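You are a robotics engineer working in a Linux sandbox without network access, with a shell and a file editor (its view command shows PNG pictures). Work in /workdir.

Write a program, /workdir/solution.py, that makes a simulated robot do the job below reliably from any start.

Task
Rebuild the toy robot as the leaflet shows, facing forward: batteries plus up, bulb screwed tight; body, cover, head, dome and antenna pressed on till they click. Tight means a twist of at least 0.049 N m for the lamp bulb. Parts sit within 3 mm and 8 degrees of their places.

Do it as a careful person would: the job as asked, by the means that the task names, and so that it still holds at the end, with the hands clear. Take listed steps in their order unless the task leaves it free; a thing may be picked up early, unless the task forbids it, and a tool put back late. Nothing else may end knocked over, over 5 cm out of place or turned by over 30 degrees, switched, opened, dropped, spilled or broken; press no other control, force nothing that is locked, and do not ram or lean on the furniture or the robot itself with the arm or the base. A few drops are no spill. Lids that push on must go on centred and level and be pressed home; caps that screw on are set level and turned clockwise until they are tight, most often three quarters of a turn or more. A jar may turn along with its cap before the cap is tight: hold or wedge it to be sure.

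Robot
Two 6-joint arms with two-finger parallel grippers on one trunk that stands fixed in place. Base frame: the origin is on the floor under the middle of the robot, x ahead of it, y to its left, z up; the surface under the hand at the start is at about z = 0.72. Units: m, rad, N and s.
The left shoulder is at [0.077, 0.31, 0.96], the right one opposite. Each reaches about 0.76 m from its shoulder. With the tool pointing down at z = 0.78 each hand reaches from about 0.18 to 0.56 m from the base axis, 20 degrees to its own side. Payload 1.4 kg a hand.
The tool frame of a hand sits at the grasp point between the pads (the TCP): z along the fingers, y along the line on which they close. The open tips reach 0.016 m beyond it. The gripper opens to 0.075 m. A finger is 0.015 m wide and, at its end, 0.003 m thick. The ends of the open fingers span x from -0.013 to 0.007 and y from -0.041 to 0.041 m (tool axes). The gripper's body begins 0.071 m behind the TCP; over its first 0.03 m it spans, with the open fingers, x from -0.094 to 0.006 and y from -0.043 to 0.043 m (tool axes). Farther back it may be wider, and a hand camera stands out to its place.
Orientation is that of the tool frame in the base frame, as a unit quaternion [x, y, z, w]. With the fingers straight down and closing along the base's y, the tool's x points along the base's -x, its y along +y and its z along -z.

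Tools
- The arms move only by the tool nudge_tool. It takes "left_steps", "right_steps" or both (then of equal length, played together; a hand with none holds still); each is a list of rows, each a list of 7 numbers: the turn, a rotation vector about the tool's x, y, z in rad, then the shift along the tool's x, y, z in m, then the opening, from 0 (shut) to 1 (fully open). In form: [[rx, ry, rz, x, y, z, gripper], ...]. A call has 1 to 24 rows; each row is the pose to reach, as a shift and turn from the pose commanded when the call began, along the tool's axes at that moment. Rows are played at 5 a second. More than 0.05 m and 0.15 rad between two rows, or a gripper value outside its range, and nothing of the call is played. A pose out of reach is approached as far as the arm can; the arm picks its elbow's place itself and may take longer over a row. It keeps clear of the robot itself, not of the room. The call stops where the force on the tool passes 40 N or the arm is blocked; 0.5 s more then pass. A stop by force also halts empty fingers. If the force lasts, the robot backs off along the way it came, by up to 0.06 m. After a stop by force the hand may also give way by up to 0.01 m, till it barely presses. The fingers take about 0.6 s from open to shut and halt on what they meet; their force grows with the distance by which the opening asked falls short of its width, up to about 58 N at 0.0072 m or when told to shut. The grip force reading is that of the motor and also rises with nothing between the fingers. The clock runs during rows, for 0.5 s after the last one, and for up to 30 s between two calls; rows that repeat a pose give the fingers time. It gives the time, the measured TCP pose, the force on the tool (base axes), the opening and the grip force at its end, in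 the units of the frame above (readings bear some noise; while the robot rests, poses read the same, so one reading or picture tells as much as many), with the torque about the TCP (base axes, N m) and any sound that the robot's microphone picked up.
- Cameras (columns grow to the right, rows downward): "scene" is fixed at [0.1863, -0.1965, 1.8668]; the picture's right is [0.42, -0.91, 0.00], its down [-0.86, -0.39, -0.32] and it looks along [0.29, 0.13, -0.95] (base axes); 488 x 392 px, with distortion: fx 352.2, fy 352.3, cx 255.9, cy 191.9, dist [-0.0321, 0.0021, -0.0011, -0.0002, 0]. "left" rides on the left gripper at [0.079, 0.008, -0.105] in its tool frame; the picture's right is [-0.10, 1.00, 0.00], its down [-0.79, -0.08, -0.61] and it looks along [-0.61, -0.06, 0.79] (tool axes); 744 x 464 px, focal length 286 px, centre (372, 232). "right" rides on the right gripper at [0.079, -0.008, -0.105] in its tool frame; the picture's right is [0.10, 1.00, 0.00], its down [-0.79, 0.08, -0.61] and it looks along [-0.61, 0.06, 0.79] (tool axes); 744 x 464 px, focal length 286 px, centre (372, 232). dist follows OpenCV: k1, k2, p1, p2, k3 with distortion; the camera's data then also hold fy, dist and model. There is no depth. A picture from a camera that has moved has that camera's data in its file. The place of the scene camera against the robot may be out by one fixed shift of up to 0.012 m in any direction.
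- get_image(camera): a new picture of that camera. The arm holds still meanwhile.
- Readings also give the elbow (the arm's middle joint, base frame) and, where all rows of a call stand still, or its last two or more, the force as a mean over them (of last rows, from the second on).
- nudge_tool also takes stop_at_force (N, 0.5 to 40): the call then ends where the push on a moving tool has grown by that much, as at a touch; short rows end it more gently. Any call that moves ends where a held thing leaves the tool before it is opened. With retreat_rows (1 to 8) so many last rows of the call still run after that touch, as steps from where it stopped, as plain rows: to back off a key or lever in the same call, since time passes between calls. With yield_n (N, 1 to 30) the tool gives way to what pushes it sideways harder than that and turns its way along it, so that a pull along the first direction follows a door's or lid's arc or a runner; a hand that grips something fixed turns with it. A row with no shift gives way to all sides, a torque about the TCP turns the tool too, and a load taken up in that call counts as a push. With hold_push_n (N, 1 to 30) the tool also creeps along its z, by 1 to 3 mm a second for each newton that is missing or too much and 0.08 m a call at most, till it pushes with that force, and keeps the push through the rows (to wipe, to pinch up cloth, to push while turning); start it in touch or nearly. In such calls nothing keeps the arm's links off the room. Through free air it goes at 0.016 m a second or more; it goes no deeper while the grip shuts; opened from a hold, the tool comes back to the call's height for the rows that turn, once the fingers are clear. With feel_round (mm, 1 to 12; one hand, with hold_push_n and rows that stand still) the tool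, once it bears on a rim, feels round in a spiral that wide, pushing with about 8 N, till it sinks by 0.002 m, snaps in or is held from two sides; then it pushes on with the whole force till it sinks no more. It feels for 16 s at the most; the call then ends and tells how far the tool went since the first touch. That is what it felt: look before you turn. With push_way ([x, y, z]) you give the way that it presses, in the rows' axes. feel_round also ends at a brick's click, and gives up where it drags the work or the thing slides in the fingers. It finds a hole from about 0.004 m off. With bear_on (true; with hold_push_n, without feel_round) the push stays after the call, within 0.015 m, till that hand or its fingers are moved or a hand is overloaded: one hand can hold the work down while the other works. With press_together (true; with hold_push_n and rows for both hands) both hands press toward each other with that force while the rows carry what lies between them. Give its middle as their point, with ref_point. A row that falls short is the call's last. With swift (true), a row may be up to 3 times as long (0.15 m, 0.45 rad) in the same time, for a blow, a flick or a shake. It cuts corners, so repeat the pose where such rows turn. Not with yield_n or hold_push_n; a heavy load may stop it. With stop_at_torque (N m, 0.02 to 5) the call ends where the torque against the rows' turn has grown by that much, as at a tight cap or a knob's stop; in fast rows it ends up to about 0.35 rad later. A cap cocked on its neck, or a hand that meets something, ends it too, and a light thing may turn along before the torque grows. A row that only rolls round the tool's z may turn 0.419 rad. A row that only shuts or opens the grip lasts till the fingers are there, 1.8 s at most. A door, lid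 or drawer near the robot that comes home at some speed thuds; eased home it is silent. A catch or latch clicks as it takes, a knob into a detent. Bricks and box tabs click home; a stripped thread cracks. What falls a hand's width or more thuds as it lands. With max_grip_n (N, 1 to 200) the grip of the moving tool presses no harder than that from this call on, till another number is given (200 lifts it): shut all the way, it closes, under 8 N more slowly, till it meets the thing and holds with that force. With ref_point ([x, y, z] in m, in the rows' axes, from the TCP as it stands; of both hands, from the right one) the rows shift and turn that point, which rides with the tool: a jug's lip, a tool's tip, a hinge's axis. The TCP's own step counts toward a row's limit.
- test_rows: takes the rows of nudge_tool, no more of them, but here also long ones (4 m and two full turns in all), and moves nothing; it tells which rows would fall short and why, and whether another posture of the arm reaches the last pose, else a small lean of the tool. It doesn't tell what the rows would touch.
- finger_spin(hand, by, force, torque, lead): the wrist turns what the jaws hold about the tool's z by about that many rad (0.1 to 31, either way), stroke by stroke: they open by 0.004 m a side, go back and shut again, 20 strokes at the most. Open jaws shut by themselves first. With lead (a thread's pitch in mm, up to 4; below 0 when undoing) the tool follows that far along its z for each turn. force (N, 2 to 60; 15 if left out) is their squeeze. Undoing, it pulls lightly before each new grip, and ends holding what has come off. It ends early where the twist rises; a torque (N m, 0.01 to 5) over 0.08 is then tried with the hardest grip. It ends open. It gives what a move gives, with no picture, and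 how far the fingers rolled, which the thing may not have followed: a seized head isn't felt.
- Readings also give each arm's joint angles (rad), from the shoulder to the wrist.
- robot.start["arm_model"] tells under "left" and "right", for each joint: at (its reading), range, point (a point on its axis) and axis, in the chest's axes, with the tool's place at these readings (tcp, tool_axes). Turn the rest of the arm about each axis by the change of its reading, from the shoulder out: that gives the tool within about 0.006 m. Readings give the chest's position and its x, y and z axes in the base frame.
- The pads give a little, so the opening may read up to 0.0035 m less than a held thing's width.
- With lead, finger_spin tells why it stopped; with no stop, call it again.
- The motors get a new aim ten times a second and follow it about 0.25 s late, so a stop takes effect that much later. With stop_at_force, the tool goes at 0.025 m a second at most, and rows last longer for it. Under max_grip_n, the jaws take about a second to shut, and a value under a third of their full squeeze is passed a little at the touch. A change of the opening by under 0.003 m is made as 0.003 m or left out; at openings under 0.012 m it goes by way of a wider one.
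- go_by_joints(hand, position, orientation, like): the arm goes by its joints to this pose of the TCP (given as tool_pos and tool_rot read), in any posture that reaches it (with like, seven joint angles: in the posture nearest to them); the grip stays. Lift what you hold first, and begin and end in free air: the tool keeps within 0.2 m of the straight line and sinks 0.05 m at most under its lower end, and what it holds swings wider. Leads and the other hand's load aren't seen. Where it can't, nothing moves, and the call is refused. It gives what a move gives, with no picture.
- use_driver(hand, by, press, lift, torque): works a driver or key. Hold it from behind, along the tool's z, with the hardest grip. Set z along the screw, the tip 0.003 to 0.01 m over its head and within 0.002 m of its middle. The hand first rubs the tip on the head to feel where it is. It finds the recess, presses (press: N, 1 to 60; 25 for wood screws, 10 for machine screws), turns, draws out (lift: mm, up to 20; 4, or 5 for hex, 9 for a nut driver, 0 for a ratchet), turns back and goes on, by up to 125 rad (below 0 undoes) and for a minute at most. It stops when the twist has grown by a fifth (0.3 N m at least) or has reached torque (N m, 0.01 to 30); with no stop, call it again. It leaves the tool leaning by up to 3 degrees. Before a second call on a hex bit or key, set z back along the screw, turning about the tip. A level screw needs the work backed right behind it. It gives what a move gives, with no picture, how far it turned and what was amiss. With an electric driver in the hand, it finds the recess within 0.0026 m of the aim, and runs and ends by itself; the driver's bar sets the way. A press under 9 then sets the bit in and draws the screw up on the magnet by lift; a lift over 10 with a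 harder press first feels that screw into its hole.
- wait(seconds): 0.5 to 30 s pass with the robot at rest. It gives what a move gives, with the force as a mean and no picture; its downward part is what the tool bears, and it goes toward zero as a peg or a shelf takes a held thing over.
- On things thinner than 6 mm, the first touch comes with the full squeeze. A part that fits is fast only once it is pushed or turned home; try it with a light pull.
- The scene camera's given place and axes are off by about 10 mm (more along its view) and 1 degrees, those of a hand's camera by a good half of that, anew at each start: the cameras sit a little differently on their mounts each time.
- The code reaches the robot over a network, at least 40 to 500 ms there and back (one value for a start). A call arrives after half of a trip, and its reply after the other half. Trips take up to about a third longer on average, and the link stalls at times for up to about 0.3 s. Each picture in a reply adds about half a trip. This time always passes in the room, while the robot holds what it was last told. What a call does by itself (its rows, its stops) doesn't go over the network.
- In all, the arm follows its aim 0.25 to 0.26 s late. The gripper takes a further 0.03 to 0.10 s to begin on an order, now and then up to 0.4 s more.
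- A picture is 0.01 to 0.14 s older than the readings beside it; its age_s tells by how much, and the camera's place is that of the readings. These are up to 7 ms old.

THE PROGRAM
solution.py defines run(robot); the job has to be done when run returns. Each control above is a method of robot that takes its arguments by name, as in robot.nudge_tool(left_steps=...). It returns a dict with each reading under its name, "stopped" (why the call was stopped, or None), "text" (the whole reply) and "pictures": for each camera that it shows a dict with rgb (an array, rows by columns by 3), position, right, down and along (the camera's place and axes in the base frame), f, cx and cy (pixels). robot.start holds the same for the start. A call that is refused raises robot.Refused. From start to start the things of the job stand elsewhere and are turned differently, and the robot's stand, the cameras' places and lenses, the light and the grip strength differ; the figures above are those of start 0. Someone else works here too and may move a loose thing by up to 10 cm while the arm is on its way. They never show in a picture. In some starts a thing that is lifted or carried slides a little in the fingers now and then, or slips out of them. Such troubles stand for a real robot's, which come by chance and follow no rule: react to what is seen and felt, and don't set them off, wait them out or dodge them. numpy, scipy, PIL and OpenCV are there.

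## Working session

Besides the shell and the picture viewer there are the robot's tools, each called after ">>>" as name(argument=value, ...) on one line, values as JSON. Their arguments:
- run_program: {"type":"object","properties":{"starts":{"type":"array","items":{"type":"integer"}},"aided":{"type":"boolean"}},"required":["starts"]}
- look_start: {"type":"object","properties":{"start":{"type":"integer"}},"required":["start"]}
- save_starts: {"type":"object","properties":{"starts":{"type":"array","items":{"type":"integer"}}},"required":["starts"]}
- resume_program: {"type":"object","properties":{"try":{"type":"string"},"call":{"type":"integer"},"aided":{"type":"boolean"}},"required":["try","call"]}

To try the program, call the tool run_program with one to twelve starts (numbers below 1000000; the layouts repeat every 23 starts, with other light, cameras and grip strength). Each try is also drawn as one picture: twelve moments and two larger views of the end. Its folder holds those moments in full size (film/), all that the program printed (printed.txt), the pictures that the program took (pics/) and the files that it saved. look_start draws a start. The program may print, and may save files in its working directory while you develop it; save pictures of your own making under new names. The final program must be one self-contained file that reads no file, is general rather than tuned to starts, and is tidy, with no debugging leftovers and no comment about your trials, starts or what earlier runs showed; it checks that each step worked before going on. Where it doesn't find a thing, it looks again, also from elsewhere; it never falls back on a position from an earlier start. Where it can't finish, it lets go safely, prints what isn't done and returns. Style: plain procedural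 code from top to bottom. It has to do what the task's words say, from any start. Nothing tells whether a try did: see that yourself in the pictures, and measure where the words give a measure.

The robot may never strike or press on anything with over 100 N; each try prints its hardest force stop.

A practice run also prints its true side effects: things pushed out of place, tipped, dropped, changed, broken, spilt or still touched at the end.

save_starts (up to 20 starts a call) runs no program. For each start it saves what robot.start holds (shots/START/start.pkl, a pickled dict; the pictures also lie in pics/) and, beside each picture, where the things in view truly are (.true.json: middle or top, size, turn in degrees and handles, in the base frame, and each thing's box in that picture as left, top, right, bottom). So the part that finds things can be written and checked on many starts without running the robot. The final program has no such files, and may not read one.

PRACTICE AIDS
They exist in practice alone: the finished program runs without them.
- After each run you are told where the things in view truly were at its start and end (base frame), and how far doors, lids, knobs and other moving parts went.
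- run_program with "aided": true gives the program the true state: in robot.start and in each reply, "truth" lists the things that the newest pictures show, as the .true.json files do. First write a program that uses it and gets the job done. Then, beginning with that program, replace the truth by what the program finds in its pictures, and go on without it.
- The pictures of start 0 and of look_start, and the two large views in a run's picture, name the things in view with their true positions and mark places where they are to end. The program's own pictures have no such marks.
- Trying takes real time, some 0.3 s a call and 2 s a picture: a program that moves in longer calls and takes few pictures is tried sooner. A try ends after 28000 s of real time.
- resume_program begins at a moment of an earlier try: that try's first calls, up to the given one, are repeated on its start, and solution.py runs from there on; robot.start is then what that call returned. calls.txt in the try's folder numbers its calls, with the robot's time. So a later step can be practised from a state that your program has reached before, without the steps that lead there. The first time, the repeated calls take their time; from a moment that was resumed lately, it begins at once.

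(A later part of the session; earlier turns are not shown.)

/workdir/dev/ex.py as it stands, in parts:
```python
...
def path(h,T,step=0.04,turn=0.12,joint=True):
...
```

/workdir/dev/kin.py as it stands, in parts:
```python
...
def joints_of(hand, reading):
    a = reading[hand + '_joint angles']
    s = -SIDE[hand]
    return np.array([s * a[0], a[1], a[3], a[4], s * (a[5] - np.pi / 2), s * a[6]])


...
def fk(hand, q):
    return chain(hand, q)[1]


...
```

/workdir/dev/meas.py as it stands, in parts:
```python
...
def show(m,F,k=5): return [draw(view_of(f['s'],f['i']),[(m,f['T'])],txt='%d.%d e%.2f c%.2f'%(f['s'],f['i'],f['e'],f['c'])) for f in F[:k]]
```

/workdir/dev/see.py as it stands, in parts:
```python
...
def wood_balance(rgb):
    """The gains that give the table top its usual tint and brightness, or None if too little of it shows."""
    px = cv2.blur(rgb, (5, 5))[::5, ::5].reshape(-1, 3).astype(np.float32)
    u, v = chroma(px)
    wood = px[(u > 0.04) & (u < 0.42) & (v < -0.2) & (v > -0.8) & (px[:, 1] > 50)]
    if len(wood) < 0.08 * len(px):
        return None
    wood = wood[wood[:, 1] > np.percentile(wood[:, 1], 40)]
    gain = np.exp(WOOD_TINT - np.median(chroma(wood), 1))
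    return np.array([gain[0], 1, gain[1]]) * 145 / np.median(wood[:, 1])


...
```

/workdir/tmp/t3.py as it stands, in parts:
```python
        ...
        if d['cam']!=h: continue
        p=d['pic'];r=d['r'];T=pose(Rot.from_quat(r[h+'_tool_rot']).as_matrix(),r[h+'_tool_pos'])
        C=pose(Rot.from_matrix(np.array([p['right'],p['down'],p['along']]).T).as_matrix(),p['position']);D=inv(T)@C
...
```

View /workdir/tmp/m.png

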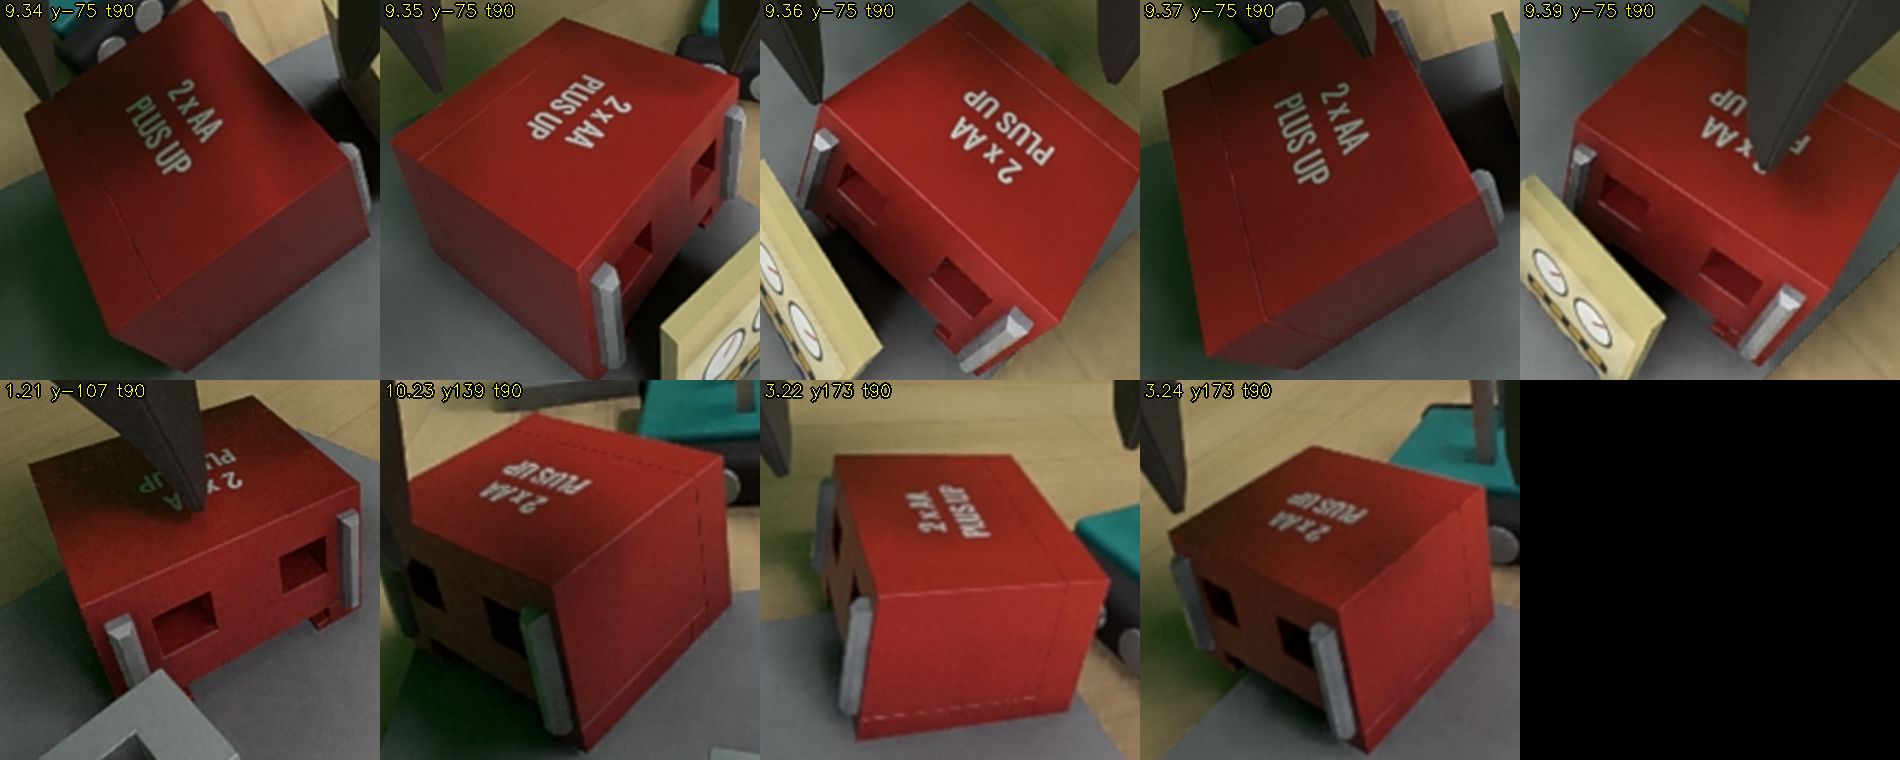

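```bash
mkdir -p /workdir/src && cd /workdir && cat > src/a_geometry.py <<'E'
"""Rebuilds the toy robot from its leaflet with two soft arms and their hand cameras.

The parts are found by fitting their shapes to the pictures. One filter holds their places together with the
errors of the arms and cameras. Each part is picked up, regripped on the table if need be, lined up over its
seat under both cameras, put in and checked.
"""
import functools
import itertools

import cv2
import numpy as np
from scipy.spatial import ConvexHull

MM, DEG = 0.001, np.pi / 180
TABLE = 0.72
SIDE = {'left': 1.0, 'right': -1.0}
OTHER = {'left': 'right', 'right': 'left'}


# ---------------------------------------------------------------- Poses (4 x 4) and twists (turn, then shift)

def unit(v):
    return v / (np.linalg.norm(v, axis=-1, keepdims=True) + 1e-12)


def shift(v):
    v = np.asarray(v, float)
    T = np.tile(np.eye(4), v.shape[:-1] + (1, 1))
    T[..., :3, 3] = v
    return T


def rise(height):
    return shift(np.multiply.outer(height, [0, 0, 1.0]))


def turn(axis, angle):
    T = np.tile(np.eye(4), np.shape(angle) + (1, 1))
    i, j = (axis + 1) % 3, (axis + 2) % 3
    T[..., i, i] = T[..., j, j] = np.cos(angle)
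    T[..., j, i] = np.sin(angle)
    T[..., i, j] = -T[..., j, i]
    return T


def pose(R, p):
    T = shift(p)
    T[..., :3, :3] = R[..., :3, :3]
    return T


def inv(T):
    R = np.swapaxes(T[..., :3, :3], -1, -2)
    return pose(R, -(R @ T[..., :3, 3:])[..., 0])


def apply(T, points):
    return points @ T[:3, :3].T + T[:3, 3]


def skew(v):
    return np.array([[0, -v[2], v[1]], [v[2], 0, -v[0]], [-v[1], v[0], 0]])


def twist(d):
    return pose(cv2.Rodrigues(np.array(d[:3], float))[0], d[3:])


def untwist(T):
    R = T[:3, :3]
    sine = np.array([R[2, 1] - R[1, 2], R[0, 2] - R[2, 0], R[1, 0] - R[0, 1]]) / 2
    return np.r_[sine if np.trace(R) > 2.9999 else cv2.Rodrigues(R.copy())[0][:, 0], T[:3, 3]]


def angle_of(T):
    return np.arccos(np.clip((T[..., 0, 0] + T[..., 1, 1] + T[..., 2, 2] - 1) / 2, -1, 1))


def adjoint(T):
    A = np.zeros((6, 6))
    A[:3, :3] = A[3:, 3:] = T[:3, :3]
    A[3:, :3] = skew(T[:3, 3]) @ T[:3, :3]
    return A


def spread(degrees, millimetres):
    """The covariance of a twist."""
    return np.diag(np.r_[np.ones(3) * degrees * DEG, np.ones(3) * millimetres * MM] ** 2)


def spread_about(T, point, degrees, millimetres):
    """The same for a body at T that turns about one of its points, with the figures given along the room's axes."""
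    A = adjoint(pose(T[:3, :3].T, point))
    return A @ spread(degrees, millimetres) @ A.T


# ---------------------------------------------------------------- The arms' joints

LINKS = [((0, 0, 0), 2, 1, 0), ((0.02, 0, 0), 1, 1, 0), ((0, 0, 0.264), 1, 1, -90), ((0.245, 0, 0.06), 1, 1, -90),
         ((0, 0, -0.074), 0, -1, 0), ((0, 0, 0), 2, -1, 0)]  # offset, axis, sense, degrees at a reading of nought
DOWN = np.diag([-1.0, 1, -1, 1])
WRIST_TO_TOOL = np.array([0.044, 0, 0.1663])
LOWEST = np.array([-2.4, -1.536, 0.035, -1.536, -1.536, -2.059])
HIGHEST = np.array([2.4, 2.059, 3.054, 1.536, 1.536, 2.059])


def shoulder(hand):
    return np.array([0.06, 0.3 * SIDE[hand], 0.96])


def link_poses(hand, q):
    """The poses of the six links and of the tool, for joint angles of shape (..., 6)."""
    frames = [shift(shoulder(hand))]
    for i, (offset, axis, sense, nought) in enumerate(LINKS):
        frames.append(frames[-1] @ shift(offset) @ turn(axis, sense * q[..., i] + nought * DEG))
    return frames[1:] + [frames[-1] @ DOWN @ shift(WRIST_TO_TOOL)]


def forward(hand, q):
    return link_poses(hand, q)[6]


def jacobian(hand, q):
    """The twist of the tool, in its own axes, for each joint's turn."""
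    frames = link_poses(hand, q)
    back = inv(frames[6])
    return np.array([sense * adjoint(back @ F)[:, axis] for F, (_, axis, sense, _) in zip(frames, LINKS)]).T


def backward(hand, T):
    """The joint angles for tool poses, and how far (rad) they keep from their ends; below 0 is out of reach."""
    upper, fore, kink, wrist = 0.264, np.hypot(0.245, 0.06), np.arctan2(0.06, 0.245), 0.074
    x, y, z = np.moveaxis(T[..., :3, 3] - T[..., :3, :3] @ WRIST_TO_TOOL - shoulder(hand), -1, 0)
    swing = np.arctan2(y, x)
    R = turn(2, -swing) @ T
    pitch = np.arctan2(-R[..., 0, 2], -R[..., 2, 2])
    side = -np.arcsin(np.clip(R[..., 1, 2], -1, 1))
    R = turn(0, side) @ turn(1, -pitch) @ R
    out, up = np.hypot(x, y) - 0.02 + wrist * np.sin(pitch), z + wrist * np.cos(pitch)
    cosine = (out ** 2 + up ** 2 - upper ** 2 - fore ** 2) / (2 * upper * fore)
    bend = np.arccos(np.clip(cosine, -1, 1))
    lean = np.arctan2(out, up) - np.arctan2(fore * np.sin(bend), upper + fore * np.cos(bend))
    q = np.stack([swing, lean, bend + kink, pitch + np.pi - lean - bend - kink, side, np.arctan2(R[..., 0, 1], R[..., 1, 1])], -1)
    return q, np.minimum(np.minimum(q - LOWEST, HIGHEST - q).min(-1), bend - 0.3)


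def own_weight(q):
    """About the torque (N m) that the arm's weight puts on each joint."""
    frames = link_poses('left', q)
    weights = [(14, 1, (0, 0, 0.17)), (12, 2, (0.16, 0, 0.05)), (4, 4, (0, 0, 0)), (7, 5, (0, 0, -0.07))]
    torque = np.zeros(q.shape)
    for weight, link, middle in weights:
        point = (frames[link] @ np.r_[middle, 1])[..., :3]
        for i in range(1, link + 1):
            axis, arm = LINKS[i][2] * frames[i][..., :3, LINKS[i][1]], point - frames[i][..., :3, 3]
            torque[..., i] += weight * (axis[..., 1] * arm[..., 0] - axis[..., 0] * arm[..., 1])
    return torque


def read_joints(hand, reply):
    """The joint angles of a reply, sharpened by its finer reading of the tool's position."""
    a, s = reply[hand + '_joint angles'], -SIDE[hand]
    q = np.array([s * a[0], a[1], a[3], a[4], s * (a[5] - np.pi / 2), s * a[6]])
    J = jacobian(hand, q)[3:]
    miss = apply(inv(forward(hand, q)), np.array(reply[hand + '_tool_pos']))
    return q + J.T @ np.linalg.solve(J @ J.T + 0.003 * np.eye(3), miss)
E
cat > src/b_shapes.py <<'E'


# ---------------------------------------------------------------- Shapes, made of convex pieces (sizes in mm)

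COLOURS = ['any', 'grey', 'dark', 'red', 'teal', 'orange', 'yellow', 'green', 'cream', 'steel', 'glass', 'foam', 'stripe']
BOTH = (-1, 1)


def solid(points, colour, **more):
    return dict(points=np.array(points, float) * MM, colour=colour, **more)


def block(x, y, z, colour, rounded=0.0, bevel=None, **more):
    """A box given by its spans, with rounded edges, or with a bevel (width, height) at its top or, below 0, its foot."""
    low, high = np.sort([x, y, z], 1).T.astype(float)
    signs = np.array(list(itertools.product(BOTH, repeat=3)))
    points = (low + high) / 2 + signs * ((high - low) / 2 - rounded)
    if rounded:
        ways = unit(np.array([w for w in itertools.product((0, 1, 2.5), repeat=3) if max(w) == 2.5]))
        points = (points[:, None] + rounded * signs[:, None] * ways).reshape(-1, 3)
    if bevel:
        end = signs[:, 2] * bevel[1] > 0
        points = np.vstack([points[~end], points[end] - [0, 0, bevel[1]], points[end] - signs[end] * [bevel[0], bevel[0], 0]])
    return solid(points, colour, smooth=rounded > 0, **more)


def lathe(profile, colour, at=(0, 0, 0), axis=2, **more):
    """A turned piece from pairs of radius and height."""
    n = 32 if max(r for r, _ in profile) > 10 else 20
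    a = np.arange(n) * 2 * np.pi / n
    ring = np.c_[np.cos(a), np.sin(a)] * (1 + 3.3 / n ** 2)
    points = np.vstack([np.c_[r * ring, np.full(n, h)] for r, h in profile])
    return solid(np.roll(points, axis + 1, 1) + at, colour, round=axis == 2, **more)


def rod(radius, low, high, colour, **more):
    return lathe([(radius, low), (radius, high)], colour, **more)


def mark(axis, side, at, size, colour):
    """Paint, or the mouth of a hole, on a face: a rectangle (two sizes) or a disc (a radius)."""
    a = np.arange(20) * np.pi / 10
    flat = np.array([(-1, -1), (1, -1), (1, 1), (-1, 1)]) * size / 2 if np.ndim(size) else size * np.c_[np.cos(a), np.sin(a)]
    return dict(ring=(np.insert(flat, axis, 0, 1) + at) * MM, normal=np.eye(3)[axis] * side, colour=colour)


def part_pieces():
    """The pieces of each kind of thing. The origin is under its middle, and its front is toward -y."""
    base = [block((-40, 40), (-49.5, 49.5), (6, 30), 'teal', 3)]
    leg = [block((-13, 13), (-15, 15), (0, 50), 'grey')]
    body = [block((-39, 39), (-26.3, 26), (0, 70), 'red'), mark(1, 1, (0, 26, 42), (30, 20), 'any') | dict(faint=True)]
    cover = [block((-39, 39), (-26, 26), (0, 20), 'teal'), block((-6, 6), (-6, 6), (20, 30), 'steel', bevel=(1.5, 2))]
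    cover += [mark(1, -1, (x, -26.5, 11), 3.5, 'yellow') for x in (-14, 0, 14)]
    head = [block((-25, 25), (-22, 22), (0, 40), 'grey'), rod(16.4, 40, 43, 'red', hollow=True), mark(2, 1, (0, 0, 43), 12.6, 'grey'),
            mark(2, 1, (0, 0, 40), (8.6, 8.6), 'any'), mark(2, -1, (0, 0, 0), (12.5, 12.5), 'any'), mark(1, -1, (0, -22, 10.7), (23, 9), 'any')]
    panel = [block((-25, 25), (-2, 2), (0, 61), 'cream'), mark(1, -1, (0, -2, 21), (38, 7), 'any')]
    for s in BOTH:
        base += [block((s * 40, s * 59.5), (-58, 58), (0, 26.7), 'dark', 7), block((s * 16, s * 24), (-4, 4), (30, 94), 'steel', bevel=(2.2, 3.6)),
                 mark(1, -1, (s * 24, -50.5, 17.7), 6.2, 'yellow')] + [mark(0, s, (s * 60, y, 14), 8, 'grey') for y in (-40, -13.4, 13.4, 40)]
        leg += [mark(2, s, (0, 0, 25 + s * 25), (8.5, 8.5), 'any')]
        for z in (17, 25, 33):
            leg += [mark(1, s, (0, s * 15, z), (26, 2.7), 'stripe')] + [mark(0, s, (s * 13, y, z), (7, 2.7), 'stripe') for y in (-11.5, 11.5)]
        body += [block((s * 31, s * 37.5), (-17.5, 17.5), (70, 75), 'grey', bevel=(1.2, 2.5)),
                 mark(2, 1, (s * 18, 4.3, 70), (15.3, 15.3), 'any'), mark(2, -1, (s * 20, 0, 0), (8.5, 8.5), 'any')]
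        cover += [block((s * 39, s * 63), (-12, 12), (4, 20), 'teal'), mark(2, 1, (s * 51, 0, 20), (8.4, 8.4), 'any')]
        head += [rod(6.7, s * 25, s * 28, 'red', at=(0, 0, 21.3), axis=0), mark(1, -1, (s * 10, -22, 26), 6.5, 'yellow')]
        panel += [mark(1, -1, (s * 10, -2, 36), 8, 'grey')]
    arm = [block((-10, 30), (-9, 9), (64, 76), 'grey', 3.5), rod(7.4, 18, 64, 'grey', at=(21, 0, 0)), block((16, 26), (-13, 13), (0, 16), 'red', 2)]
    arm += [rod(7.7, z, z + 2.7, 'stripe', at=(21, 0, 0), hollow=True) for z in (29, 36.3, 43.6)]
    ball = np.linspace(0.2, np.pi - 0.2, 9)
    foam = block((-100, 100), (-95, 95), (0, 16), 'foam')
    return dict(
        base=base, leg=leg, body=body, cover=cover, head=head, panel=panel, arm=arm,
        battery=[rod(7.1, 0, 34, 'green'), rod(7.1, 34, 48, 'steel'), rod(2.7, 48, 49, 'steel')],
        bulb=[rod(4, 0, 8, 'any'), lathe([(5.5, 8), (7.3, 12), (7.3, 24), (4, 29)], 'orange')],
        dome=[lathe([(20, 0), (20, 24), (14, 30)], 'glass', clear=True), mark(2, -1, (0, 0, 0), 17, 'glass'), rod(7, 30, 39, 'red')],
        antenna=[rod(2, 0, 8, 'steel'), rod(5.3, 8, 19, 'steel'), rod(1.7, 19, 37, 'steel'), lathe(list(zip(6 * np.sin(ball), 42 - 6 * np.cos(ball))), 'red')],
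        tray=[foam] + [mark(2, 1, (x, -65, 16), (16, 16), 'any') for x in (-70, -20)],
        rack=[foam] + [block((x - 11, x + 11), (54, 76), (16, 85), 'foam') for x in (-75, 30)])


# Cuts through a finger from its tip back: z, then x, inner y and outer y on the camera's side and on the far side.
FINGER = np.array([(15, 5.8, 0.1, 3, -7.1, 0.1, 3), (-9.5, 5, 1.75, 7.45, -29, 0.9, 5.45), (-51, 5.3, 4.3, 24.5, -58, 2.2, 18.5),
                   (-70, 6, 4.3, 25, -94, 2.2, 20)])


def finger_pieces(opening, count=3):
    cuts = [[(x, y, z) for x, inner, outer in np.reshape(sides, (2, 3)) for y in (inner, outer)] for z, *sides in FINGER]
    return [solid((np.array(a + b) + [0, opening / 2, 0]) * [1, s, 1], 'dark', smooth=True) for s in BOTH for a, b in zip(cuts[:count], cuts[1:])]


def points_along(a, b, step):
    n = max(1, round(np.linalg.norm(b - a) / step))
    return a + (b - a) * ((np.arange(n) + 0.5) / n)[:, None], np.linalg.norm(b - a) / n / step


def hull_of(piece):
    """The piece's hull, its distinct planes, and the plane of each of the hull's triangles."""
    hull = ConvexHull(piece['points'])
    _, first, face = np.unique(np.round(hull.equations * [1, 1, 1, 20], 4) + 0.0, axis=0, return_index=True, return_inverse=True)
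    return hull, hull.equations[first], face.ravel()


def screens_of(pieces):
    """What hides the view: planes and corners of the pieces, and balls round them."""
    pieces = [p for p in pieces if 'points' in p and not p.get('clear') and not p.get('hollow')]
    middles = np.array([p['points'].mean(0) for p in pieces])
    return dict(planes=[hull_of(p)[1] for p in pieces], corners=[p['points'] for p in pieces], middles=middles,
                radii=np.array([np.linalg.norm(p['points'] - m, axis=1).max() for p, m in zip(pieces, middles)]))


def prism_of(piece):
    """The upright box or cylinder round a piece: middle, half sizes and the radius by which its plan is grown."""
    low, high = piece['points'].min(0), piece['points'].max(0)
    radius = (high - low)[0] / 2 * bool(piece.get('round'))
    return np.r_[(low + high) / 2, (high - low) / 2 - [radius, radius, 0], radius]


def buried(screens, points, depth):
    return np.any([(points @ planes[:, :3].T + planes[:, 3]).max(1) < -depth for planes in screens['planes']], 0)


def build(pieces, step=2 * MM, grain=3 * MM):
    """A model: edge points (place, way, the two faces' normals, sharp, weight, seen through) and skin points (place, normal, colour)."""
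    chance = np.random.default_rng(0)
    solids, marks = [p for p in pieces if 'points' in p], [p for p in pieces if 'ring' in p]
    edges, skin = [], []
    for piece in solids:
        hull, planes, face = hull_of(piece)
        for i, corners in enumerate(hull.simplices):
            normal = planes[face[i], :3]
            for k, j in enumerate(hull.neighbors[i]):
                next_normal = planes[face[j], :3]
                if j > i and normal @ next_normal < 0.9995:
                    a, b = hull.points[np.delete(corners, k)]
                    points, weight = points_along(a, b, step)
                    sharp = normal @ next_normal < 0.75 and not piece.get('smooth')
                    edges += [[*p, *unit(b - a), *normal, *next_normal, sharp, weight, piece.get('clear', False)] for p in points]
            a, b, c = hull.points[corners]
            count = int(np.linalg.norm(skew(b - a) @ (c - a)) / 2 / grain ** 2 + chance.random())
            skin += [[*p, *normal, COLOURS.index(piece['colour'])] for p in chance.dirichlet([1, 1, 1], count) @ hull.points[corners]]
    skin = np.array(skin)
    for piece in marks:
        ring, normal = piece['ring'], piece['normal']
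        for a, b in zip(ring, np.roll(ring, -1, 0)):
            points, weight = points_along(a, b, step)
            edges += [[*p, *unit(b - a), *normal, *normal, True, weight, False] for p in points if not piece.get('faint')]
        inward = np.cross(np.roll(ring, -1, 0) - ring, normal)
        inward *= np.sign(inward[0] @ (ring.mean(0) - ring[0]))
        on = (np.abs((skin[:, :3] - ring[0]) @ normal) < 1.1 * MM) & (skin[:, 3:6] @ normal > 0.9)
        skin[on & (skin[:, :3] @ inward.T > (ring * inward).sum(1)).all(1), 6] = COLOURS.index(piece['colour'])
    edges, screens = np.array(edges, float), screens_of(pieces)
    skin = skin[~buried(screens, skin[:, :3] + 0.4 * MM * skin[:, 3:6], 0)]
    corners = np.vstack([piece['points'] for piece in solids])
    corners = corners[ConvexHull(corners).vertices]
    middle = (corners.min(0) + corners.max(0)) / 2
    return dict(edges=edges[~buried(screens, edges[:, :3], 0.15 * MM)], skin=chance.permutation(skin), screens=screens, corners=corners,
                prisms=np.array([prism_of(piece) for piece in solids]), middle=middle, radius=np.linalg.norm(corners - middle, axis=1).max())


@functools.cache
def model_of(kind):
    return build(part_pieces()[kind], *((4 * MM, 8 * MM) if kind in ('tray', 'rack') else ()))


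@functools.cache
def gripper_screens(opening):
    body = [block((-94, 6), (-48, 48), (-92, -62), 'dark'), rod(30, -200, -92, 'dark', at=(-44, 0, 0))]
    return screens_of(finger_pieces(opening) + body)


def finger_model(opening):
    """The fingers' outline as the hand's own camera sees it."""
    model = build(finger_pieces(opening, 2))
    x, z = model['edges'][:, 0] / MM, model['edges'][:, 2] / MM
    return model | dict(edges=model['edges'][(z > -50) & (x > -40) & (np.abs(z - FINGER[1, 0]) > 0.01)])
E
cat > src/c_vision.py <<'E'


# ---------------------------------------------------------------- Fitting a shape to a picture

WOOD_TINT = np.array([0.19, -0.42])
MARGIN = 40


def chroma(rgb):
    level = np.log(rgb + np.float32(6))
    return level[..., 0] - level[..., 1], level[..., 2] - level[..., 1]


def ramp(x, nought, one):
    return np.clip((x - nought) / (one - nought), 0, 1)


def wood_balance(rgb):
    """The gains that give the table top its usual tint and brightness, or None if too little of it shows."""
    pixels = cv2.blur(rgb, (5, 5))[::5, ::5].reshape(-1, 3).astype(np.float32)
    u, v = chroma(pixels)
    wood = pixels[(u > 0.04) & (u < 0.42) & (v < -0.2) & (v > -0.8) & (pixels[:, 1] > 50)]
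    if len(wood) < 0.08 * len(pixels):
        return None
    wood = wood[wood[:, 1] > np.percentile(wood[:, 1], 40)]
    red, blue = np.exp(WOOD_TINT - np.median(chroma(wood), 1))
    return np.array([red, 1, blue]) * 145 / np.median(wood[:, 1])


def colour_maps(image):
    """For each colour's name, how well each pixel agrees with it (0 to 255)."""
    u, v = chroma(image)
    light = np.maximum(np.maximum(image[..., 0], image[..., 1]), image[..., 2])
    cool = v - 0.55 * np.minimum(u, 0)
    neutral = ramp(u, 0.2, 0.1) * ramp(cool, -0.27, -0.14) * ramp(u, -0.9, -0.6) * ramp(v, 0.4, 0.25)
    around = cv2.morphologyEx(light, cv2.MORPH_CLOSE, np.ones((11, 11), np.uint8))
    maps = dict(
        any=np.full_like(u, 0.5), steel=0.5 + 0.3 * neutral,
        grey=neutral * ramp(light, 25, 55), foam=neutral * ramp(light, 15, 35),
        dark=ramp(light, 85, 55) * ramp(np.abs(u), 0.9, 0.5),
        stripe=ramp(light / (around + 1), 0.8, 0.6) * ramp(around, 40, 60) * ramp(np.abs(u), 0.6, 0.35) * ramp(cool, -0.45, -0.25),
        red=ramp(u, 0.4, 0.7) * ramp(v, -0.85, -0.5),
        teal=ramp(u, -0.45, -0.8) * ramp(v, -0.6, -0.35),
        orange=ramp(u, 0.3, 0.45) * ramp(v, -0.7, -1.0),
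        yellow=ramp(u, 0.5, 0.35) * ramp(u, -0.3, -0.1) * ramp(v, -0.65, -0.9),
        green=ramp(u, -0.2, -0.45) * ramp(v, -0.25, -0.45),
        cream=ramp(u, 0.17, 0.09) * ramp(u, -0.4, -0.2) * ramp(v, -0.2, -0.35),
        glass=ramp(u, 0.14, 0.04) * ramp(cool, -0.36, -0.22))
    return np.stack([(255 * maps[name]).astype(np.uint8) for name in COLOURS])


def make_view(picture, gain):
    soft = cv2.GaussianBlur(picture['rgb'].astype(np.float32) * np.float32(gain), (0, 0), 0.6)
    level = np.sqrt(cv2.GaussianBlur(soft, (0, 0), 2.0) / 110 + 0.12)
    gx, gy = (cv2.Scharr(soft, -1, *order, scale=1 / 32) / level for order in ((1, 0), (0, 1)))
    grain = max(1.6, 2.2 * float(np.percentile(np.linalg.norm(gx[::3, ::3], axis=2), 35)))
    return dict(gx=gx, gy=gy, grain=grain, colours=colour_maps(soft), f=picture['f'],
                centre=np.array([picture['cx'], picture['cy']]) - 0.5, size=np.array(soft.shape[1::-1]))


def project(view, points):
    return view['centre'] + view['f'] * points[..., :2] / np.maximum(points[..., 2:], 0.01)


def hidden(screens, eye, points, grow):
    """Which points lie behind the screens as seen from the eye, all in the screens' frame."""
    out = np.zeros(len(points), bool)
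    far = np.linalg.norm(points - eye, axis=1)
    rays, to = (points - eye) / far[:, None], screens['middles'] - eye
    along = to @ rays.T
    close = ((to * to).sum(1)[:, None] - along ** 2 < (screens['radii'][:, None] + grow) ** 2) & (along - screens['radii'][:, None] < far)
    for k in np.flatnonzero(close.any(1)):
        near, planes = np.flatnonzero(close[k] & ~out), screens['planes'][k]
        slope = rays[near] @ planes[:, :3].T + 1e-12
        t = -(planes[:, :3] @ eye + planes[:, 3] + 0.12 * MM - grow) / slope
        out[near] = np.where(slope < 0, t, 0).max(1) < np.minimum(np.where(slope >= 0, t, 9).min(1), far[near] - 0.3 * MM)
    return out


def in_sight(view, model, T, points, others):
    """Which points of a model at T (in the camera's frame) show. The others are (screens, the camera's pose among them, margin)."""
    points = apply(T, points)
    pixels = project(view, points)
    seen = (points[:, 2] > 0.02) & (pixels > 3).all(1) & (pixels < view['size'] - 4).all(1)
    for screens, camera, grow in [(model['screens'], inv(T), 0.0), *others]:
        seen[seen] = ~hidden(screens, camera[:3, 3], apply(camera, points[seen]), grow)
    return seen


def outline(view, model, T, others=()):
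    """The edge points that show: their places in the model, their normals in the picture and their weights."""
    edges = model['edges']
    rays = unit(inv(T)[:3, 3] - edges[:, :3])
    a, b = (rays * edges[:, 6:9]).sum(1), (rays * edges[:, 9:12]).sum(1)
    crease = (np.maximum(a, b) > 0.12) & ((a + b > 0.3) | (a * b < 0)) | (edges[:, 14] > 0)
    keep = np.flatnonzero(np.where(edges[:, 12] > 0, crease, a * b < 0))
    keep = keep[in_sight(view, model, T, edges[keep, :3], others)]
    edges, rays = edges[keep], rays[keep]
    across, outward = np.cross(edges[:, 3:6], rays), edges[:, 6:9] + edges[:, 9:12]
    normals = np.where(edges[:, 12:13] > 0, across, outward - rays * (outward * rays).sum(1)[:, None]) @ T[:3, :3].T
    nearness = np.minimum(1, 0.16 / apply(T, edges[:, :3])[:, 2])
    return edges[:, :3], unit(normals[:, :2]), edges[:, 13] * np.linalg.norm(across, axis=1) * nearness


def skin_points(view, model, T, others, most):
    """The skin points that show, their colours and their weights; a rare colour counts for more."""
    skin = model['skin']
    facing = (unit(inv(T)[:3, 3] - skin[:, :3]) * skin[:, 3:6]).sum(1)
    keep = np.flatnonzero((facing > 0.2) & (skin[:, 6] > 0))[:most]
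    keep = keep[in_sight(view, model, T, skin[keep, :3], others)]
    colour = skin[keep, 6].astype(int)
    return skin[keep, :3], colour, facing[keep] / np.sqrt(np.bincount(colour, minlength=1)[colour] + 4)


def colour_share(view, model, T, others=()):
    points, colour, weight = skin_points(view, model, T, others, 500)
    u, v = np.round(project(view, apply(T, points))).astype(int).T
    return view['colours'][colour, v, u] @ weight / 255 / (weight.sum() + 0.05)


def edge_strength(view, across, along):
    power = np.einsum('...i,...i', across, across) - 2 * np.einsum('...i,...i', along, along)
    slope = np.maximum(np.sqrt(np.maximum(power, 0)) - 0.7 * view['grain'], 0)
    return slope / (slope + 2 * view['grain'])


def scan(view, pixels, normals, reach):
    """The four strongest edges of the picture along each normal: their offsets in pixels and their strengths."""
    steps = np.arange(-reach, reach + 0.1, 0.5)
    line = pixels[:, None] + steps[:, None] * normals[:, None]
    lines = [(line + aside * normals[:, None, ::-1] * [1, -1]).astype(np.float32) for aside in (-1.2, 0, 1.2)]
    gx, gy = (sum(cv2.remap(view[name], at, None, cv2.INTER_CUBIC) for at in lines) / 3 for name in ('gx', 'gy'))
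    nx, ny = normals.T.astype(np.float32)[:, :, None, None]
    across, along = gx * nx + gy * ny, gx * ny - gy * nx
    slope = np.linalg.norm(across, axis=2)
    before, here, after = slope[:, :-2], slope[:, 1:-1], slope[:, 2:]
    strength = edge_strength(view, across, along)[:, 1:-1] * ((here > before) & (here >= after))
    strength *= np.minimum(1, 2.5 * here / (cv2.dilate(slope, np.ones((1, 11), np.uint8))[:, 1:-1] + 1e-6)) ** 2
    offset = steps[1:-1] + 0.25 * (before - after) / np.minimum(before - 2 * here + after, -1e-6)
    best = np.argsort(-strength, 1)[:, :4]
    strength = np.take_along_axis(strength, best, 1)
    return np.where(strength > 0, np.take_along_axis(offset, best, 1), 99), strength


def fit(view, model, T, prior, others=(), expected=None, widths=(2.5, 1.4, 0.8)):
    """Moves a model from T till its edges lie on the picture's, held back by the prior covariance round the expected pose.

    Gives the pose, what the picture alone tells about it (information and pull), how much of the model shows,
    and the shares of its edges and colours that agree.
    """
    expected, firm = T if expected is None else expected, np.linalg.inv(prior)
    for width in widths:
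        points, normals, weight = outline(view, model, T, others)
        if len(points) < 5:
            return dict(pose=T, shown=0.0, edges=0.0, colours=0.0, score=0.0)
        placed = apply(T, points)
        push = view['f'] / placed[:, 2:] * np.c_[normals, -(normals * placed[:, :2]).sum(1) / placed[:, 2]] @ T[:3, :3]
        J = np.c_[np.cross(points, push), push]
        offset, strength = scan(view, project(view, placed), normals, 2.5 * width + 1.5)
        back, step = firm @ untwist(inv(T) @ expected), np.zeros(6)
        for sigma in np.array([1, 1, 0.85, 0.7, 0.7]) * width:
            likely = strength * np.exp(-0.5 * ((offset - (J @ step)[:, None]) / sigma) ** 2)
            total = likely.sum(1) + 1e-9
            trust = weight * total / (total + 0.15) * 0.5 / sigma ** 2
            information, pull = J.T @ (J * trust[:, None]), J.T @ (trust * (likely * offset).sum(1) / total)
            step = np.linalg.solve(firm + information, back + pull)
        T = T @ twist(step)
    hit = (np.minimum(1, 2.2 * strength) * np.exp(-0.5 * ((offset - (J @ step)[:, None]) / 0.8) ** 2)).max(1)
    edges, colours = hit @ weight / (weight.sum() + 2), colour_share(view, model, T, others)
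    return dict(pose=T, information=information, pull=pull - information @ step, shown=weight.sum(), edges=edges, colours=colours,
                score=0.65 * edges + 0.35 * colours)


def coarse_maps(view):
    """Half-size maps of the edges in eight directions and of the colours, widened so that near misses still count."""
    if 'coarse' not in view:
        maps = []
        for c, s in np.float32([(np.cos(a), np.sin(a)) for a in np.arange(8) * np.pi / 8]):
            strength = edge_strength(view, view['gx'] * c + view['gy'] * s, view['gx'] * s - view['gy'] * c)
            strength = cv2.GaussianBlur(cv2.dilate(strength, np.ones((3, 3), np.uint8)), (0, 0), 1.0)
            maps.append((strength - 0.5 * cv2.blur(strength, (15, 15)))[::2, ::2])
        maps += [cv2.GaussianBlur(m, (0, 0), 0.8)[::2, ::2] / np.float32(255) for m in view['colours']]
        view['coarse'] = np.pad(np.stack(maps), ((0, 0), (MARGIN, MARGIN), (MARGIN, MARGIN)))
    return view['coarse']


def slide(view, model, T, reach, others=(), peaks=1):
    """Slides a model over the picture by up to so many pixels; gives the best pairs of score and pose."""
    points, normals, weight = outline(view, model, T, others)
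    if len(points) < 8:
        return []
    skin, colour, share = skin_points(view, model, T, others, 160)
    few = slice(None, None, len(points) // 220 + 1)
    layers = np.r_[np.round(np.arctan2(normals[few, 1], normals[few, 0]) * 8 / np.pi).astype(int) % 8, 8 + colour]
    weights = np.float32(np.r_[1.3 * weight[few] / (weight[few].sum() + 3), 0.5 * share / (share.sum() + 0.1)])
    half = min(MARGIN - 1, int(reach / 2))
    u, v = np.round(project(view, apply(T, np.vstack([points[few], skin]))) / 2).astype(int).T + MARGIN - half
    windows = np.lib.stride_tricks.sliding_window_view(coarse_maps(view), (2 * half + 1,) * 2, (1, 2))
    score = np.tensordot(weights, windows[layers, v, u], 1)
    tops = np.argwhere(score >= cv2.dilate(score, np.ones((5, 5), np.uint8)))
    scale = 2 * apply(T, model['middle'])[2] / view['f']
    return [(score[i, j], shift([(j - half) * scale, (i - half) * scale, 0]) @ T) for i, j in tops[np.argsort(-score[tuple(tops.T)])[:peaks]]]
E
cat > build.py <<'E'
import glob,sys
src=''.join(open(f).read() for f in sorted(glob.glob('/workdir/src/*.py')))
open('/workdir/dev/full.py','w').write(src)
if len(sys.argv)>1 and sys.argv[1]=='final': open('/workdir/solution.py','w').write(src)
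E
python build.py && export OMP_NUM_THREADS=1 OPENBLAS_NUM_THREADS=1 && cat > tmp/t.py <<'E'
import sys,time; sys.path.insert(0,'/workdir/dev')
import kin, full as F, numpy as np
rng=np.random.default_rng(0)
q=rng.uniform(F.LOWEST*0.7+[0,0,0.6,0,0,0],F.HIGHEST*0.7,(2000,6));q[:,1]=np.abs(q[:,1])*0.6
t=time.time();T=F.forward('left',q);print(time.time()-t,np.abs(T[5]-kin.fk('left',q[5])).max())
t=time.time();b,m=F.backward('left',T);print(time.time()-t,np.median(np.abs(b-q).max(1)),(np.abs(b-q).max(1)<1e-6).mean())
J=F.jacobian('left',q[3]);print(np.abs(J[:,2]-F.untwist(F.inv(T[3])@F.forward('left',q[3]+np.eye(6)[2]*1e-5))/1e-5).max())
print(F.own_weight(np.array([0,0.4,1.4,1.3,0,0])),F.own_weight(np.array([0,0.4,1.4,0,0.5,0])))
t=time.time()
for k in F.part_pieces(): m=F.model_of(k);print(k,len(m['edges']),len(m['skin']),end='; ')
print(time.time()-t);t=time.time();F.gripper_screens(20);print(time.time()-t)
E
python tmp/t.py
```

```text
0.001664876937866211 1.1102230246251565e-16
0.0010478496551513672 5.759281940243e-16 0.9935
2.092709870005205e-06
[0.         8.12616647 4.83480264 0.05422118 0.         0.        ] [ 0.00000000e+00  9.28342679e+00  5.99206296e+00  1.21148150e+00
 -5.33739784e-02  2.18575158e-16]
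base 5856 4570; leg 508 795; body 760 3011; cover 732 1951; head 732 1475; panel 312 778; arm 2184 736; battery 620 280; bulb 420 158; dome 852 706; antenna 800 146; tray 440 1383; rack 640 1574; 0.3686521053314209
0.0013396739959716797
```

```bash
cd /workdir; ls -la . src dev; cat build.py
```

```text
.:
total 48
drwxr-xr-x  9 agent agent 4096 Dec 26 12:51 .
drwxr-xr-x 22 root  root  4096 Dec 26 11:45 ..
-rw-r--r--  1 agent agent  225 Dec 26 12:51 build.py
drwxr-xr-x  3 agent agent 4096 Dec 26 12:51 dev
drwxr-xr-x  2 agent agent 4096 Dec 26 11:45 pics
drwxr-xr-x 15 agent agent 4096 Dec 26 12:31 runs
drwxr-xr-x 25 agent agent 4096 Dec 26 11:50 shots
-rw-r--r--  1 agent agent 2800 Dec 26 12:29 solution.py
drwxr-xr-x  2 agent agent 4096 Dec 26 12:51 src
drwxr-xr-x  3 agent agent 4096 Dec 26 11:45 start0
drwxr-xr-x  2 agent agent 4096 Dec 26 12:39 tmp

dev:
total 92
drwxr-xr-x 3 agent agent  4096 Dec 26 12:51 .
drwxr-xr-x 9 agent agent  4096 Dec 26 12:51 ..
drwxr-xr-x 2 agent agent  4096 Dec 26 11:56 __pycache__
-rw-r--r-- 1 agent agent  2475 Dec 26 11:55 ex.py
-rw-r--r-- 1 agent agent 27942 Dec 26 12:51 full.py
-rw-r--r-- 1 agent agent  3207 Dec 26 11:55 kin.py
-rw-r--r-- 1 agent agent  3633 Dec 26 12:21 meas.py
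-rw-r--r-- 1 agent agent   493 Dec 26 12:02 mont.py
-rw-r--r-- 1 agent agent  4399 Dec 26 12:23 pm.py
-rw-r--r-- 1 agent agent 12425 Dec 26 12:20 see.py
-rw-r--r-- 1 agent agent  6240 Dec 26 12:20 shape.py
-rw-r--r-- 1 agent agent  1023 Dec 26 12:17 shots.py

src:
total 40
drwxr-xr-x 2 agent agent  4096 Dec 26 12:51 .
drwxr-xr-x 9 agent agent  4096 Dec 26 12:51 ..
-rw-r--r-- 1 agent agent  5955 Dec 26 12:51 a_geometry.py
-rw-r--r-- 1 agent agent 10576 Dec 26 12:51 b_shapes.py
-rw-r--r-- 1 agent agent 11411 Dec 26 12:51 c_vision.py
import glob,sys
src=''.join(open(f).read() for f in sorted(glob.glob('/workdir/src/*.py')))
open('/workdir/dev/full.py','w').write(src)
if len(sys.argv)>1 and sys.argv[1]=='final': open('/workdir/solution.py','w').write(src)
```

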